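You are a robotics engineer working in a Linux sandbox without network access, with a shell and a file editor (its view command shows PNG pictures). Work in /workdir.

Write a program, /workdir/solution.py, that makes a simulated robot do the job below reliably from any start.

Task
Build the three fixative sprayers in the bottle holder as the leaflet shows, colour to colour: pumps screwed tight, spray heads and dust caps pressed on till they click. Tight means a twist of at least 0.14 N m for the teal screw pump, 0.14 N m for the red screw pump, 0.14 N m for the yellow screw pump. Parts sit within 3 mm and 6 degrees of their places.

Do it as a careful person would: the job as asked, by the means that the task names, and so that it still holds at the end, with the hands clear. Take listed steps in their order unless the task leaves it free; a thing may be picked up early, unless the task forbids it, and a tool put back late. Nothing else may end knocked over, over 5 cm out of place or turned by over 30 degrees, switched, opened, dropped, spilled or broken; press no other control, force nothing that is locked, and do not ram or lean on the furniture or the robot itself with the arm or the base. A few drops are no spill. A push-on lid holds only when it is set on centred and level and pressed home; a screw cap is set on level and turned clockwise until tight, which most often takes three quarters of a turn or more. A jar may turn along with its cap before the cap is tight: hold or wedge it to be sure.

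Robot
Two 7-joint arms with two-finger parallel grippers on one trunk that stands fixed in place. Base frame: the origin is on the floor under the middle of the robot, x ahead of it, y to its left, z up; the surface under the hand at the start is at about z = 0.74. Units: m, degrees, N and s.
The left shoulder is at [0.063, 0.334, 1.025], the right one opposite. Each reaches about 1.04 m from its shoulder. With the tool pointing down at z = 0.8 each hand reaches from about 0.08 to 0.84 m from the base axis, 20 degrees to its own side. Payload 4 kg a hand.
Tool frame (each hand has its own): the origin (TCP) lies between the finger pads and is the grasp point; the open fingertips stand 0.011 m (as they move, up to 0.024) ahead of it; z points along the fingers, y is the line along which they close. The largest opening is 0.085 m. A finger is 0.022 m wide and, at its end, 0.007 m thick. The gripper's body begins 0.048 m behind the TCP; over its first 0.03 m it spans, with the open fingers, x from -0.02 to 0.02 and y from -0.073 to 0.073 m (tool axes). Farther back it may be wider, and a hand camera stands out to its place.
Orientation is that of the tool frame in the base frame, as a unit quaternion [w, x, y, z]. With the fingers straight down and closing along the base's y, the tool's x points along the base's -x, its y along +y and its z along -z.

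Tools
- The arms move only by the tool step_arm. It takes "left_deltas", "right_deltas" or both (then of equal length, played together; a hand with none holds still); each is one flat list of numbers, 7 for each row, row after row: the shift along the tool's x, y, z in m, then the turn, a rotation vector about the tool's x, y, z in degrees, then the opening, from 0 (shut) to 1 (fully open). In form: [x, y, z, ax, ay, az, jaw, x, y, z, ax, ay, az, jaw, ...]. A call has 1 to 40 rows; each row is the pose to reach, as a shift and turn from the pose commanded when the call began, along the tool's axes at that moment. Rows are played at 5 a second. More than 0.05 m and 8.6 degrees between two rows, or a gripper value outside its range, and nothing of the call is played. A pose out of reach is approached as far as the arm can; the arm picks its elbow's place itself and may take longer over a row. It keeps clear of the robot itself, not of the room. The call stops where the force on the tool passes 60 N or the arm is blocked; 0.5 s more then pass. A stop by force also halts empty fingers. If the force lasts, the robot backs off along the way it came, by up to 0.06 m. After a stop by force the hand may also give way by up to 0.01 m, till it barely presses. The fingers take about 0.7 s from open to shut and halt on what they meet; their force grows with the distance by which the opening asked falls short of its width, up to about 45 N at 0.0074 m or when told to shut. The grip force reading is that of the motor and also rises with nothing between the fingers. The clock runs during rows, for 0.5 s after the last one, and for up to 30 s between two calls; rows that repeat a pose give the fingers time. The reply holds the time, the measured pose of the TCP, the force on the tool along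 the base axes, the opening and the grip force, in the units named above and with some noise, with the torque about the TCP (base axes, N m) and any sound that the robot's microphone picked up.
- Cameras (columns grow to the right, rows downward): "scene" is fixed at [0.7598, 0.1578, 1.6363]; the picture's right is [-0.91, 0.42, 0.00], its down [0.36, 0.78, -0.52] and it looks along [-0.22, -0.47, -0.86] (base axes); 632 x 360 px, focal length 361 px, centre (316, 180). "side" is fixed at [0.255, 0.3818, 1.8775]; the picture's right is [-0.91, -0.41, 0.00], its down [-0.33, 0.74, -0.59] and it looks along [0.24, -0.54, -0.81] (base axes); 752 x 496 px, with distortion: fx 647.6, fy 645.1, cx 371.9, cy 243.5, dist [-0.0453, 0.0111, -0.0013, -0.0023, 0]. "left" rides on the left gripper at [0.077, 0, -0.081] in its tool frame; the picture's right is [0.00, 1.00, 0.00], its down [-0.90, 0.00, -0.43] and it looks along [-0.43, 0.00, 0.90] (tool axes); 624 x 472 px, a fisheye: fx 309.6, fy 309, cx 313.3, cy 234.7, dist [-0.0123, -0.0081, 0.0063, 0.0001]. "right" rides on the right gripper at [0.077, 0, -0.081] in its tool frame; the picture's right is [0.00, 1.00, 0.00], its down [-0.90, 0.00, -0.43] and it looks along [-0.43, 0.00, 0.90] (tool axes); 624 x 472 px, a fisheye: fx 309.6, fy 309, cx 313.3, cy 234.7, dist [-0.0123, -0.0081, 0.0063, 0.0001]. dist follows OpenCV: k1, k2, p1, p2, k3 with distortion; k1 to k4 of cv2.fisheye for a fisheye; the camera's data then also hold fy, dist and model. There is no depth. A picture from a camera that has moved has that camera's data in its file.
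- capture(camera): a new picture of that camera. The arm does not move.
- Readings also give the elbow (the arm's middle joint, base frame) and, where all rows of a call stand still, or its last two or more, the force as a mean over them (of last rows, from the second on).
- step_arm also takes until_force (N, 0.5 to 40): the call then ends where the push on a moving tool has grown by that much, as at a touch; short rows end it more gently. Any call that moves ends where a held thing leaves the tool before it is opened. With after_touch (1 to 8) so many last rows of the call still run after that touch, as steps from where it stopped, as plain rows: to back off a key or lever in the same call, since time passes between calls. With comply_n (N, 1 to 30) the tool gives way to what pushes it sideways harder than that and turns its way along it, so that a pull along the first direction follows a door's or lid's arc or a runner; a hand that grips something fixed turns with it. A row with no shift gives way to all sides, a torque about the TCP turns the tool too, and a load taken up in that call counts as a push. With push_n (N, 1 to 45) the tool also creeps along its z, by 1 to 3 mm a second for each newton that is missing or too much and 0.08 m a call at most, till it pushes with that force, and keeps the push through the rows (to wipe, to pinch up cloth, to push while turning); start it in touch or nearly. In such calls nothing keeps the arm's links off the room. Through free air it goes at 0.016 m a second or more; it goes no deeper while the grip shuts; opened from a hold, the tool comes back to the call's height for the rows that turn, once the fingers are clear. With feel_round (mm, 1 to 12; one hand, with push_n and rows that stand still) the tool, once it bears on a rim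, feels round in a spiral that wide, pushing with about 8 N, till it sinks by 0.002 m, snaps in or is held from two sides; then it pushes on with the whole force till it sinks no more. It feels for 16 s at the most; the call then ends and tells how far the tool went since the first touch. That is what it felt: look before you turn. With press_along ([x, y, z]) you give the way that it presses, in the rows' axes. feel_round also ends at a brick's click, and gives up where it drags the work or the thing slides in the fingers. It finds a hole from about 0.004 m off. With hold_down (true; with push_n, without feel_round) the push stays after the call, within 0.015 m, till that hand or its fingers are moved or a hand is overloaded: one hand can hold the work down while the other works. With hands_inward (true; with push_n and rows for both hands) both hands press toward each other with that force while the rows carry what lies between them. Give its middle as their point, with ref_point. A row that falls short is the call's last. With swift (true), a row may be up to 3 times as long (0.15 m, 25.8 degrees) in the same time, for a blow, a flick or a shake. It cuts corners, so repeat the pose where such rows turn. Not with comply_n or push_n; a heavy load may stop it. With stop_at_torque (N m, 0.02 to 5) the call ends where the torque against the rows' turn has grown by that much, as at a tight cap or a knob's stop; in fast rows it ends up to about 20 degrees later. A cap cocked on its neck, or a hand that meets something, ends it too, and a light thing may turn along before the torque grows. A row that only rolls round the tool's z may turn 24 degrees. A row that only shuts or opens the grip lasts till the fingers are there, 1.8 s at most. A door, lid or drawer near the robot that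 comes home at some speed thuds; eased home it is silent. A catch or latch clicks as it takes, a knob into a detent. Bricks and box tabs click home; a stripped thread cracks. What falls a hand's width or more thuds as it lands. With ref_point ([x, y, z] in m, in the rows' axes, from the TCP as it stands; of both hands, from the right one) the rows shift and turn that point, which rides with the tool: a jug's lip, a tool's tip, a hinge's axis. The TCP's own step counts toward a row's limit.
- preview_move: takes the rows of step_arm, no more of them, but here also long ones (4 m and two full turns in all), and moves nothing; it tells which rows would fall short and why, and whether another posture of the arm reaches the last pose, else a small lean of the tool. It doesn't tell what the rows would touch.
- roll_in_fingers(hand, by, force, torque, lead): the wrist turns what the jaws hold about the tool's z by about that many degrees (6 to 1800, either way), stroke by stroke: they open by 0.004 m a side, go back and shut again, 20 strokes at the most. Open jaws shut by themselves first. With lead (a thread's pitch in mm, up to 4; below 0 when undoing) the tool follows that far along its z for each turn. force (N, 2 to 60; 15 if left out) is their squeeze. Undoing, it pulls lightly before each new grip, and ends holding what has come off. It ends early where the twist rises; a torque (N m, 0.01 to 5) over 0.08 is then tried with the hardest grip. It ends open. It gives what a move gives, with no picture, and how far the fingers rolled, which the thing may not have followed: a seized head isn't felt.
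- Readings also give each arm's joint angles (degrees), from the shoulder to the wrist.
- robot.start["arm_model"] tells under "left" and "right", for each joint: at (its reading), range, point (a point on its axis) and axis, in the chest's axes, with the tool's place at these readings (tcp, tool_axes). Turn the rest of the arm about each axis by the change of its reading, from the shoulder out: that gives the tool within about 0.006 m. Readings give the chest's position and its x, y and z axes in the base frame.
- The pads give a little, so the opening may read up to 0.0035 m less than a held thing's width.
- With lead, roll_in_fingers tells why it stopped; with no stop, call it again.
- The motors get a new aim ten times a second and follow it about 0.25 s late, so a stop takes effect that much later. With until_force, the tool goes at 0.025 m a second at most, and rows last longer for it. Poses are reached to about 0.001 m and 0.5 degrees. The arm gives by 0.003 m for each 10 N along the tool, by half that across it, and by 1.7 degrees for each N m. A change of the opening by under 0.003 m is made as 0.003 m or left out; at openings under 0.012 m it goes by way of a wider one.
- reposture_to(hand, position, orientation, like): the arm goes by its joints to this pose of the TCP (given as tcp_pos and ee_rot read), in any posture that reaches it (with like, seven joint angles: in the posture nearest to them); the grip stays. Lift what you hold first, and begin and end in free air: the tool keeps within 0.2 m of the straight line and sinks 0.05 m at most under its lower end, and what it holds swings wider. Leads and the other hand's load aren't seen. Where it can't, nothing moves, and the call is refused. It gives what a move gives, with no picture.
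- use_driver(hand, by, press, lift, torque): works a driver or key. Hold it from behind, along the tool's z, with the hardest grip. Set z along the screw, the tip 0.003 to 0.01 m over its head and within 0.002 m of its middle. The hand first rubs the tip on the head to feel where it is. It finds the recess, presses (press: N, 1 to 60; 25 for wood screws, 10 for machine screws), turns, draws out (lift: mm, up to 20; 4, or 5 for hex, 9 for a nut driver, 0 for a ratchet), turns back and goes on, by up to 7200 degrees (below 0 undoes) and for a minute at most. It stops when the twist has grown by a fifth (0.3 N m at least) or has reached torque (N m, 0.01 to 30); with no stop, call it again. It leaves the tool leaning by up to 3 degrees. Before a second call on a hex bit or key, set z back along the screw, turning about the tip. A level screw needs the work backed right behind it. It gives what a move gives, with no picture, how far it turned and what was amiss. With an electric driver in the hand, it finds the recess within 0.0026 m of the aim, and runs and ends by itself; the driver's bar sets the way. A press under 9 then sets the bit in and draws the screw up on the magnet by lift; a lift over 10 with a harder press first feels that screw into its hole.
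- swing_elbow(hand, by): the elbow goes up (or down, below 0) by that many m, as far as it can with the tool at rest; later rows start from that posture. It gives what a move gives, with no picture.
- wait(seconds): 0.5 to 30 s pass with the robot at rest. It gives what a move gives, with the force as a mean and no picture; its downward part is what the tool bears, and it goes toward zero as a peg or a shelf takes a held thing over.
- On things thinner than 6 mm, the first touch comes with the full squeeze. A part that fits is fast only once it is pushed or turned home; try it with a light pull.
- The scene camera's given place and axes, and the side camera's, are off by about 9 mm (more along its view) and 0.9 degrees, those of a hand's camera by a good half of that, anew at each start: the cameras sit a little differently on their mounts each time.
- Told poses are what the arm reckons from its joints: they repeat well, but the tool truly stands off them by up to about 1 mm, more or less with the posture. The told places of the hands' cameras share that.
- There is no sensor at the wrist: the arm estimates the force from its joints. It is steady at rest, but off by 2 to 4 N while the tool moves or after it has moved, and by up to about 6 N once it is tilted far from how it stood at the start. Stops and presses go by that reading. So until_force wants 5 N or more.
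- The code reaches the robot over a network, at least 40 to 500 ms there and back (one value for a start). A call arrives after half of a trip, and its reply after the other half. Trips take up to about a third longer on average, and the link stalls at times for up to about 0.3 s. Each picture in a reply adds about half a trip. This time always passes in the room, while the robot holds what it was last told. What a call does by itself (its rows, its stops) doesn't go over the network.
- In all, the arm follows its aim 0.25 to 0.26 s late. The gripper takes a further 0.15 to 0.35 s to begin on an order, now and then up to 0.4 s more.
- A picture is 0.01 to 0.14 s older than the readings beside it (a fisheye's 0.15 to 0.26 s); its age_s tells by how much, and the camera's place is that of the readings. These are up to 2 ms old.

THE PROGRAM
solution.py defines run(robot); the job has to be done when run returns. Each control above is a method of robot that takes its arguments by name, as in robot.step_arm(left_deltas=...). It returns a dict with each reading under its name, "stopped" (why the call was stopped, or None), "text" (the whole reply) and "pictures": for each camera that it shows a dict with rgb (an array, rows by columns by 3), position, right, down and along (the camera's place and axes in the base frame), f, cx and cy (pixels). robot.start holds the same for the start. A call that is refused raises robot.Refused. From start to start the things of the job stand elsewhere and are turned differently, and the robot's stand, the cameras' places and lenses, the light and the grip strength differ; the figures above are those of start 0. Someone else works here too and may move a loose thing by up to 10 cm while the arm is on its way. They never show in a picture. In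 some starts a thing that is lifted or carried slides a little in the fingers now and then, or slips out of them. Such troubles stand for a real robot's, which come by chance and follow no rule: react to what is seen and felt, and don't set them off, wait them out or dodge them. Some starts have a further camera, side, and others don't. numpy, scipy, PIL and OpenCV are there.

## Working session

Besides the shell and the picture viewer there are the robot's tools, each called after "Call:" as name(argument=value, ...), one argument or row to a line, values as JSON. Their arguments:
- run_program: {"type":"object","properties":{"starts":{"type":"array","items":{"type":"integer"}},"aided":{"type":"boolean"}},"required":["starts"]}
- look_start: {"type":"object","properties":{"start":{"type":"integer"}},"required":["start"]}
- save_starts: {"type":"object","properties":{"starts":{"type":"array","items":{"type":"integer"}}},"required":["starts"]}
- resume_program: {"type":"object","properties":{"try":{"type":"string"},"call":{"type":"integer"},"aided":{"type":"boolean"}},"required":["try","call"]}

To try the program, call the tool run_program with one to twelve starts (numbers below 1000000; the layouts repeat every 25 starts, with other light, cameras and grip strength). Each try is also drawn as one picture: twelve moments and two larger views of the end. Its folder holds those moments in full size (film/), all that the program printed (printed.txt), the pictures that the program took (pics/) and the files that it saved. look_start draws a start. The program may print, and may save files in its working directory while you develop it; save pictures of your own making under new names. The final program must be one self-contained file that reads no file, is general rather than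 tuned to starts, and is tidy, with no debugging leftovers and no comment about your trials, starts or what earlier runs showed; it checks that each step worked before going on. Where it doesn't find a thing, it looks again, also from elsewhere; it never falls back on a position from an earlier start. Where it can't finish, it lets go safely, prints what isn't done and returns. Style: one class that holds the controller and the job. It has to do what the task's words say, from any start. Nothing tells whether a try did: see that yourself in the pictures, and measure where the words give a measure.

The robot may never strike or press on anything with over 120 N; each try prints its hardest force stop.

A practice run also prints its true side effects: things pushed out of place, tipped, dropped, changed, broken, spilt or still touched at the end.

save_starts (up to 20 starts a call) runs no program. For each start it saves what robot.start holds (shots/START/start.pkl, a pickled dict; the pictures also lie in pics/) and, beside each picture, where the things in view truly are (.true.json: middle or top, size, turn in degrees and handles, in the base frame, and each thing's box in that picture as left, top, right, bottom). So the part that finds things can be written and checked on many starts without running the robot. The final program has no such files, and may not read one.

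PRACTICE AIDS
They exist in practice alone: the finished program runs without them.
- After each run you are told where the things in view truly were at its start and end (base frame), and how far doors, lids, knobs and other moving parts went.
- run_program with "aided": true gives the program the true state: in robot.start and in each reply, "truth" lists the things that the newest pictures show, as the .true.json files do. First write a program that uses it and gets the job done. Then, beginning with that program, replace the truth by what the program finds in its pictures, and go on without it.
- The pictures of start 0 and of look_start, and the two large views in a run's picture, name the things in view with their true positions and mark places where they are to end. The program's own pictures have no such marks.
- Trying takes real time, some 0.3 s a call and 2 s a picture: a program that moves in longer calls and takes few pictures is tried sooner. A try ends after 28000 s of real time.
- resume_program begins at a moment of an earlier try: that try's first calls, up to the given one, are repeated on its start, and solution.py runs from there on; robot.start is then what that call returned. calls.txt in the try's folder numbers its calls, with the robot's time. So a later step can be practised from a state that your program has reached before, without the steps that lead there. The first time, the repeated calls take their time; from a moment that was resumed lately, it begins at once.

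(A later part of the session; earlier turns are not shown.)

View /workdir/m1.png

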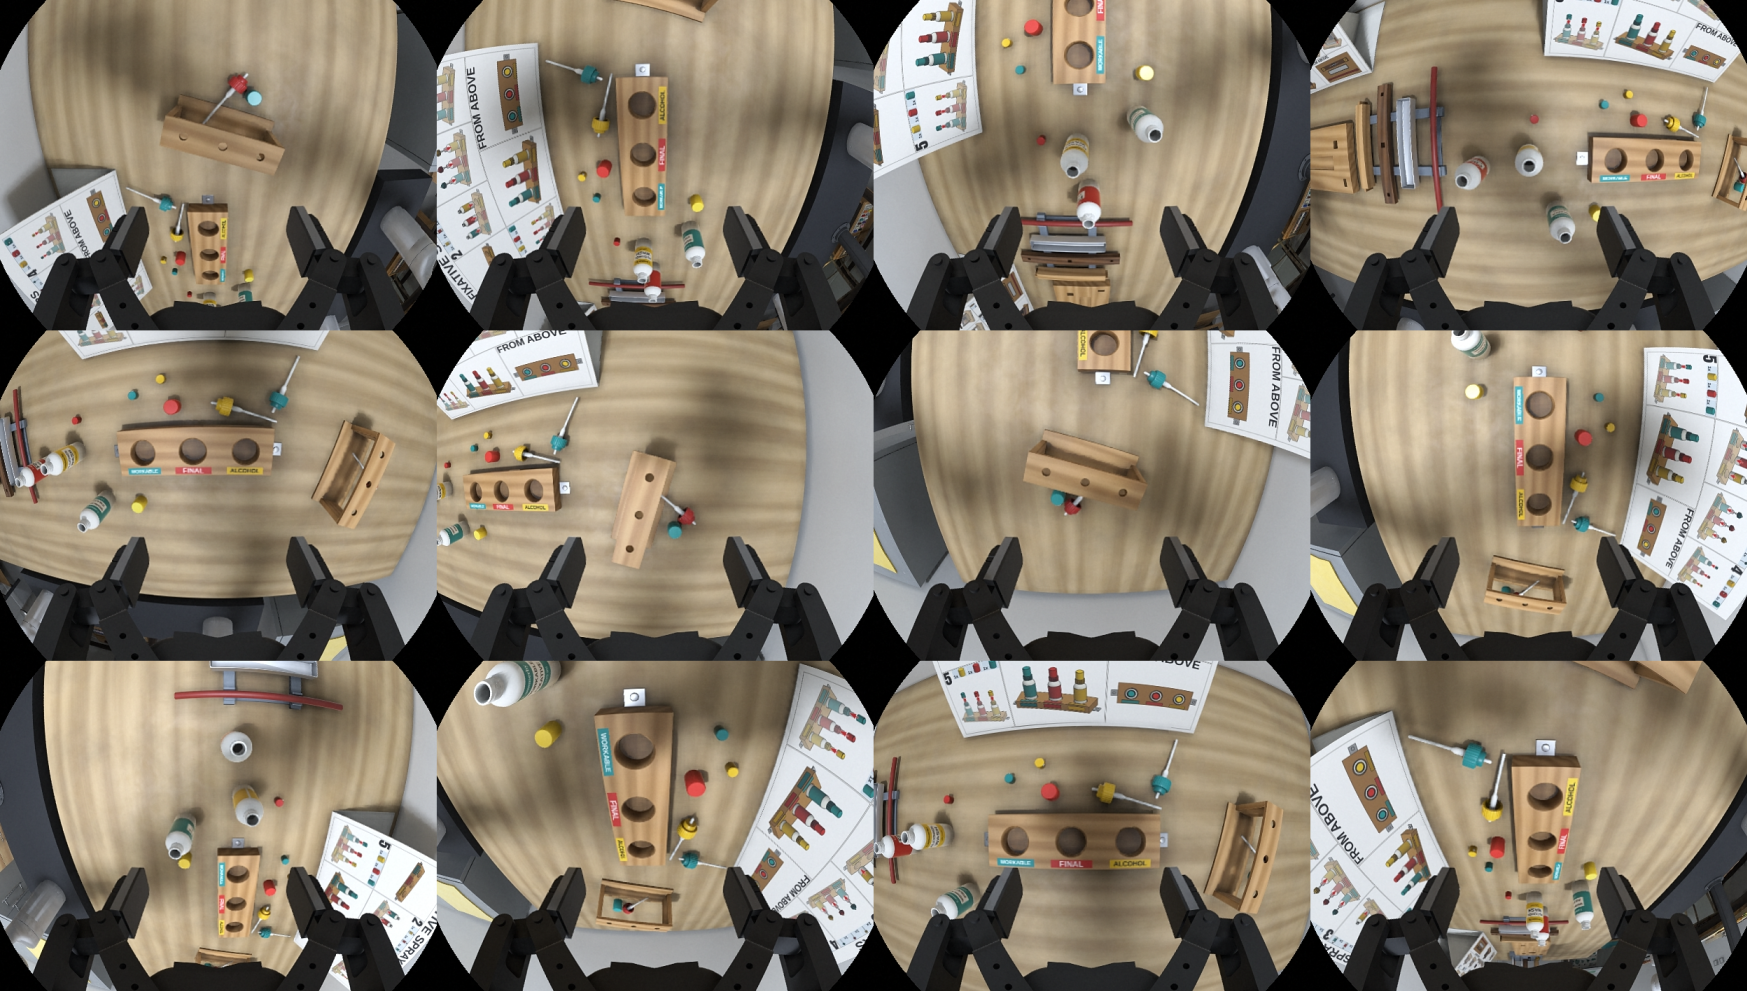

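```bash
cd /workdir; for r in 010 012 013; do echo == $r; cut -c1-215 runs/${r}_start4/printed.txt | grep -v '^grip' | head -24; done; ls runs/013_start4
```

```text
== 010
 r 196.5 [0.5993, -0.2535, 0.8648] F [-1.0, 0.6, -0.4] T [0.01, -0.02, 0.06] w 0.0504 0.1 q [-2, 43, -19, 80, 15, 60, -49] None []
 r 200.1 [0.6001, -0.2541, 0.8738] F [-1.0, -1.0, -0.7] T [0.16, -0.26, -0.07] w 0.0504 0.1 q [-16, 49, -46, 79, 36, 67, 46] None []
 r 201.0 [0.6001, -0.2539, 0.8721] F [-0.7, -1.6, -0.5] T [0.27, -0.14, -0.04] w 0.0504 0.0 q [-16, 50, -46, 78, 36, 67, 46] None []
push r 204.9 [0.6006, -0.254, 0.8721] F [-2.7, -3.1, 13.0] T [0.23, 0.04, -0.06] w 0.0283 49.8 q [-16, 50, -46, 79, 36, 67, 46] None []
turn r 207.2 [0.6006, -0.254, 0.8718] F [-3.0, -1.8, 10.5] T [0.04, -0.04, 0.09] w 0.0283 49.8 q [-12, 47, -38, 79, 30, 64, 20] None []
[(61.0, 0, [0.6, -0.254, 0.823]), (146.0, 0, [0.6, -0.254, 0.804])]
turn r 209.5 [0.6011, -0.2537, 0.8716] F [-2.1, -2.5, 11.6] T [0.29, 0.12, 0.06] w 0.0283 49.5 q [-8, 45, -30, 79, 24, 62, -5] None []
[(31.0, 0, [0.6, -0.254, 0.824]), (130.0, 1, [0.6, -0.254, 0.804])]
turn r 211.7 [0.6018, -0.2539, 0.8716] F [-3.6, -2.2, 11.6] T [0.06, -0.06, 0.06] w 0.0283 50.3 q [-4, 43, -22, 79, 17, 61, -30] None []
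[(1.0, 1, [0.601, -0.254, 0.824]), (103.0, 1, [0.6, -0.254, 0.804])]
turn r 214.0 [0.6009, -0.2541, 0.8714] F [-3.5, -2.5, 11.9] T [0.01, -0.09, 0.21] w 0.0283 49.7 q [0, 42, -14, 80, 11, 59, -56] None []
[(-29.0, 0, [0.6, -0.254, 0.823]), (74.0, 0, [0.6, -0.254, 0.804])]
turn r 216.2 [0.6007, -0.2542, 0.8713] F [-2.9, -2.5, 12.7] T [0.3, 0.13, 0.01] w 0.0283 49.9 q [5, 41, -5, 80, 4, 59, -80] None []
[(-58.0, 0, [0.6, -0.254, 0.823]), (46.0, 0, [0.6, -0.254, 0.804])]
turn r 218.4 [0.6005, -0.2541, 0.8712] F [-3.5, -1.1, 11.8] T [0.09, 0.12, 0.12] w 0.0283 49.4 q [10, 41, 3, 80, -2, 59, -106] None []
[(-88.0, 0, [0.6, -0.254, 0.823]), (16.0, 0, [0.6, -0.254, 0.804])]
turn r 220.7 [0.6004, -0.2541, 0.8711] F [-3.8, -1.7, 12.3] T [0.07, -0.05, 0.15] w 0.0283 49.6 q [14, 41, 12, 80, -9, 59, -131] None []
[(-118.0, 0, [0.6, -0.254, 0.823]), (-13.0, 0, [0.6, -0.254, 0.804])]
 r 226.1 [0.5999, -0.2534, 0.8655] F [-0.1, -0.6, -0.4] T [0.12, 0.02, 0.01] w 0.0504 0.0 q [0, 43, -14, 80, 11, 59, -46] None []
 r 229.6 [0.5996, -0.2545, 0.8727] F [-0.1, -1.4, -0.3] T [0.26, -0.13, -0.02] w 0.0504 0.1 q [-14, 48, -41, 79, 32, 65, 48] None []
 r 230.6 [0.5999, -0.2535, 0.8726] F [-1.0, -1.6, -0.5] T [0.34, -0.23, -0.02] w 0.0504 0.0 q [-14, 48, -41, 79, 33, 65, 48] None []
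push r 234.7 [0.6015, -0.2528, 0.8709] F [-7.6, -3.1, 30.0] T [0.15, 0.06, 0.06] w 0.0288 49.5 q [-13, 48, -41, 79, 33, 65, 48] None []
turn r 237.0 [0.6016, -0.2526, 0.8688] F [-7.3, -3.6, 27.9] T [0.28, -0.05, 0.24] w 0.0283 49.6 q [-12, 47, -37, 79, 30, 63, 36] None []
[(-128.0, 0, [0.601, -0.254, 0.823]), (-14.0, 0, [0.6, -0.254, 0.804])]
== 012
 r 194.3 [0.5996, -0.2535, 0.9057] F [-1.1, -0.5, -1.1] T [0.19, -0.25, -0.03] w 0.0504 0.1 q [12, 38, 7, 78, -5, 64, -134] None []
 r 198.0 [0.5993, -0.2543, 0.9016] F [-0.7, -1.0, -0.6] T [0.22, -0.22, 0.01] w 0.0504 0.1 q [40, 83, 117, 79, -87, 118, -176] None ['right hand out of reach, approached as far as the arm can: row 12 (row 12: joint 
 l 201.7 [0.4416, 0.0788, 1.0042] F [1.4, 0.5, 1.1] T [-0.04, 0.39, -0.06] w 0.0853 0.0 q [-2, 72, -118, 85, 72, 117, 176] None ['left hand out of reach, approached as far as the arm can: row 12 (row 12: joint 6, 7 
 l 202.4 [0.4413, 0.0778, 1.0044] F [1.2, 0.7, 0.4] T [-0.09, 0.27, -0.03] w 0.0853 0.0 q [-1, 72, -117, 85, 72, 117, 175] None ['left hand out of reach, approached as far as the arm can: row 1 (row 1: joint 6, 7 at
 l 203.6 [0.44, 0.077, 1.0029] F [0.9, 1.1, 1.7] T [-0.08, 0.35, -0.02] w 0.0592 0.1 q [-1, 71, -117, 86, 72, 117, 176] None ['left hand out of reach, approached as far as the arm can: row 1 (row 1: joint 6, 7 at it
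 l 204.4 [0.4393, 0.0747, 1.0015] F [0.6, 0.5, 1.0] T [0.04, 0.31, 0.04] w 0.0592 0.0 q [-1, 71, -117, 87, 72, 117, 176] None ['left hand out of reach, approached as far as the arm can: row 1 (row 1: joint 6, 7 at i
 l 205.2 [0.4396, 0.0723, 0.9993] F [-0.1, 0.9, 0.9] T [-0.07, 0.19, 0.0] w 0.0592 0.0 q [0, 72, -117, 87, 74, 117, 176] None ['left hand out of reach, approached as far as the arm can: row 1 (row 1: joint 6, 7 at i
 r 208.1 [0.5997, -0.2537, 0.8731] F [-0.9, 0.4, 0.4] T [0.13, -0.24, 0.02] w 0.0504 0.0 q [42, 82, 110, 81, -85, 111, -175] None []
turn r 210.9 [0.5996, -0.2538, 0.873] F [-1.3, -0.4, 0.5] T [0.25, -0.2, -0.04] w 0.0288 49.8 q [42, 83, 112, 81, -86, 113, -175] None ['right hand out of reach, approached as far as the arm can: row 1 (row 1: joint
       [(90.0, 0, 0.824), (146.0, 0, 0.804)] -56.0
turn r 211.8 [0.5996, -0.2538, 0.873] F [-1.2, -0.4, 0.3] T [0.25, -0.21, -0.03] w 0.0288 49.8 q [42, 83, 112, 81, -86, 113, -175] None ['right hand out of reach, approached as far as the arm can: row 1 (row 1: join
       [(90.0, 0, 0.824), (146.0, 0, 0.804)] -56.0
turn r 212.6 [0.5996, -0.2538, 0.873] F [-1.3, -0.4, 0.3] T [0.26, -0.24, -0.02] w 0.0288 50.0 q [42, 83, 112, 81, -86, 113, -175] None ['right hand out of reach, approached as far as the arm can: row 1 (row 1: join
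       [(90.0, 0, 0.824), (146.0, 0, 0.804)] -56.0
turn r 213.4 [0.5996, -0.2538, 0.873] F [-1.3, -0.3, 0.3] T [0.25, -0.23, -0.04] w 0.0288 49.4 q [42, 83, 112, 81, -86, 113, -175] None ['right hand out of reach, approached as far as the arm can: row 1 (row 1: join
       [(90.0, 0, 0.824), (146.0, 0, 0.804)] -56.0
turn r 214.3 [0.5996, -0.2538, 0.873] F [-1.4, -0.3, 0.3] T [0.24, -0.21, -0.04] w 0.0288 49.9 q [42, 83, 112, 81, -86, 113, -175] None ['right hand out of reach, approached as far as the arm can: row 1 (row 1: join
       [(90.0, 0, 0.824), (146.0, 0, 0.804)] -56.0
turn r 215.1 [0.5996, -0.2538, 0.873] F [-1.4, -0.4, 0.4] T [0.26, -0.22, -0.03] w 0.0288 49.7 q [42, 83, 112, 81, -86, 113, -175] None ['right hand out of reach, approached as far as the arm can: row 1 (row 1: join
       [(90.0, 0, 0.824), (146.0, 0, 0.804)] -56.0
turn r 215.9 [0.5996, -0.2538, 0.873] F [-1.3, -0.4, 0.3] T [0.27, -0.24, -0.04] w 0.0288 50.0 q [42, 83, 112, 81, -86, 113, -175] None ['right hand out of reach, approached as far as the arm can: row 1 (row 1: join
       [(90.0, 0, 0.824), (146.0, 0, 0.804)] -56.0
turn r 216.8 [0.5996, -0.2538, 0.873] F [-1.2, -0.4, 0.3] T [0.25, -0.23, -0.03] w 0.0288 49.9 q [42, 83, 112, 81, -86, 113, -175] None ['right hand out of reach, approached as far as the arm can: row 1 (row 1: join
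       [(90.0, 0, 0.824), (146.0, 0, 0.804)] -56.0
== 013
 r 194.3 [0.5997, -0.2536, 0.9455] F [-1.2, -0.4, -1.2] T [0.15, -0.26, 0.02] w 0.0504 0.1 q [12, 36, 8, 74, -5, 70, -134] None []
   like [  8.  36.   0.  73.   0.  71. 112.]
repo r 207.4 [0.6, -0.2542, 0.9501] F [-1.7, -0.2, -1.0] T [0.02, -0.28, 0.04] w 0.0504 0.1 q [7, 36, -2, 73, 2, 70, 111] None []
   like [ 55.  43.   0. 119. -18. -55.   6.]
repo l 216.7 [0.5052, -0.1747, 0.9352] F [-3.0, 0.2, 0.0] T [-0.14, 0.12, 0.29] w 0.0853 0.0 q [55, 43, 0, 119, -18, -55, 6] None []
 l 218.0 [0.5496, -0.2111, 0.8365] F [-2.1, -1.0, -1.2] T [-0.24, 0.17, 0.3] w 0.0592 0.1 q [53, 60, 0, 106, -14, -59, 4] None []
 l 221.2 [0.5924, -0.2481, 0.8183] F [-3.1, -1.3, 1.1] T [-0.21, 0.25, 0.37] w 0.0592 0.1 q [52, 64, 0, 94, -14, -51, 5] None []
 r 224.1 [0.6004, -0.2538, 0.9001] F [-0.5, -0.1, -0.4] T [0.13, -0.12, 0.05] w 0.0504 0.1 q [7, 39, -2, 78, 2, 63, 110] None []
 r 225.1 [0.5991, -0.2539, 0.8731] F [-0.4, -1.6, -0.3] T [0.24, -0.09, 0.09] w 0.0504 0.0 q [6, 41, -3, 80, 2, 59, 110] None []
turn r 228.2 [0.5998, -0.2535, 0.8734] F [0.5, -0.1, 1.1] T [0.14, 0.0, 0.03] w 0.0288 49.7 q [8, 41, 1, 80, 0, 59, 102] None []
       [(80.0, 0, 0.824), (146.0, 0, 0.804)] -66.0
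turn r 229.2 [0.6, -0.2534, 0.8733] F [-0.5, 0.2, 2.4] T [0.07, -0.26, 0.09] w 0.0288 49.7 q [10, 41, 3, 80, -2, 59, 94] None []
       [(70.0, 0, 0.824), (146.0, 0, 0.804)] -76.0
turn r 230.2 [0.6001, -0.2534, 0.8732] F [-0.5, -0.8, 2.4] T [0.25, -0.13, 0.07] w 0.0288 49.7 q [11, 41, 6, 80, -4, 59, 85] None []
       [(61.0, 0, 0.824), (146.0, 0, 0.804)] -85.0
turn r 231.3 [0.6002, -0.2534, 0.8731] F [-0.2, -1.1, 3.1] T [0.31, -0.31, 0.03] w 0.0288 49.5 q [12, 41, 8, 80, -6, 59, 77] None []
       [(51.0, 0, 0.823), (146.0, 0, 0.804)] -95.0
turn r 232.5 [0.5999, -0.2538, 0.8731] F [0.0, -0.1, 2.4] T [0.15, -0.38, 0.21] w 0.0288 50.0 q [14, 41, 10, 80, -8, 60, 68] None []
       [(41.0, 0, 0.823), (146.0, 0, 0.804)] -105.0
turn r 233.6 [0.6004, -0.2541, 0.873] F [1.2, 0.4, 2.8] T [0.07, -0.06, 0.35] w 0.0288 50.1 q [15, 41, 13, 80, -10, 60, 60] None []
       [(31.0, 0, 0.823), (146.0, 0, 0.804)] -115.0
turn r 234.6 [0.5998, -0.2549, 0.873] F [-0.1, -2.1, 2.0] T [0.27, -0.19, 0.41] w 0.0288 49.9 q [17, 41, 16, 80, -12, 60, 52] None []
       [(28.0, 0, 0.823), (146.0, 0, 0.804)] -118.0
turn r 235.8 [0.6001, -0.2546, 0.8728] F [-0.3, -3.1, 2.6] T [0.34, -0.16, 0.56] w 0.0288 49.5 q [18, 42, 19, 80, -14, 61, 44] None []
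calls.txt
film
film.png
log.pkl
pics
printed.txt
solution.py
```

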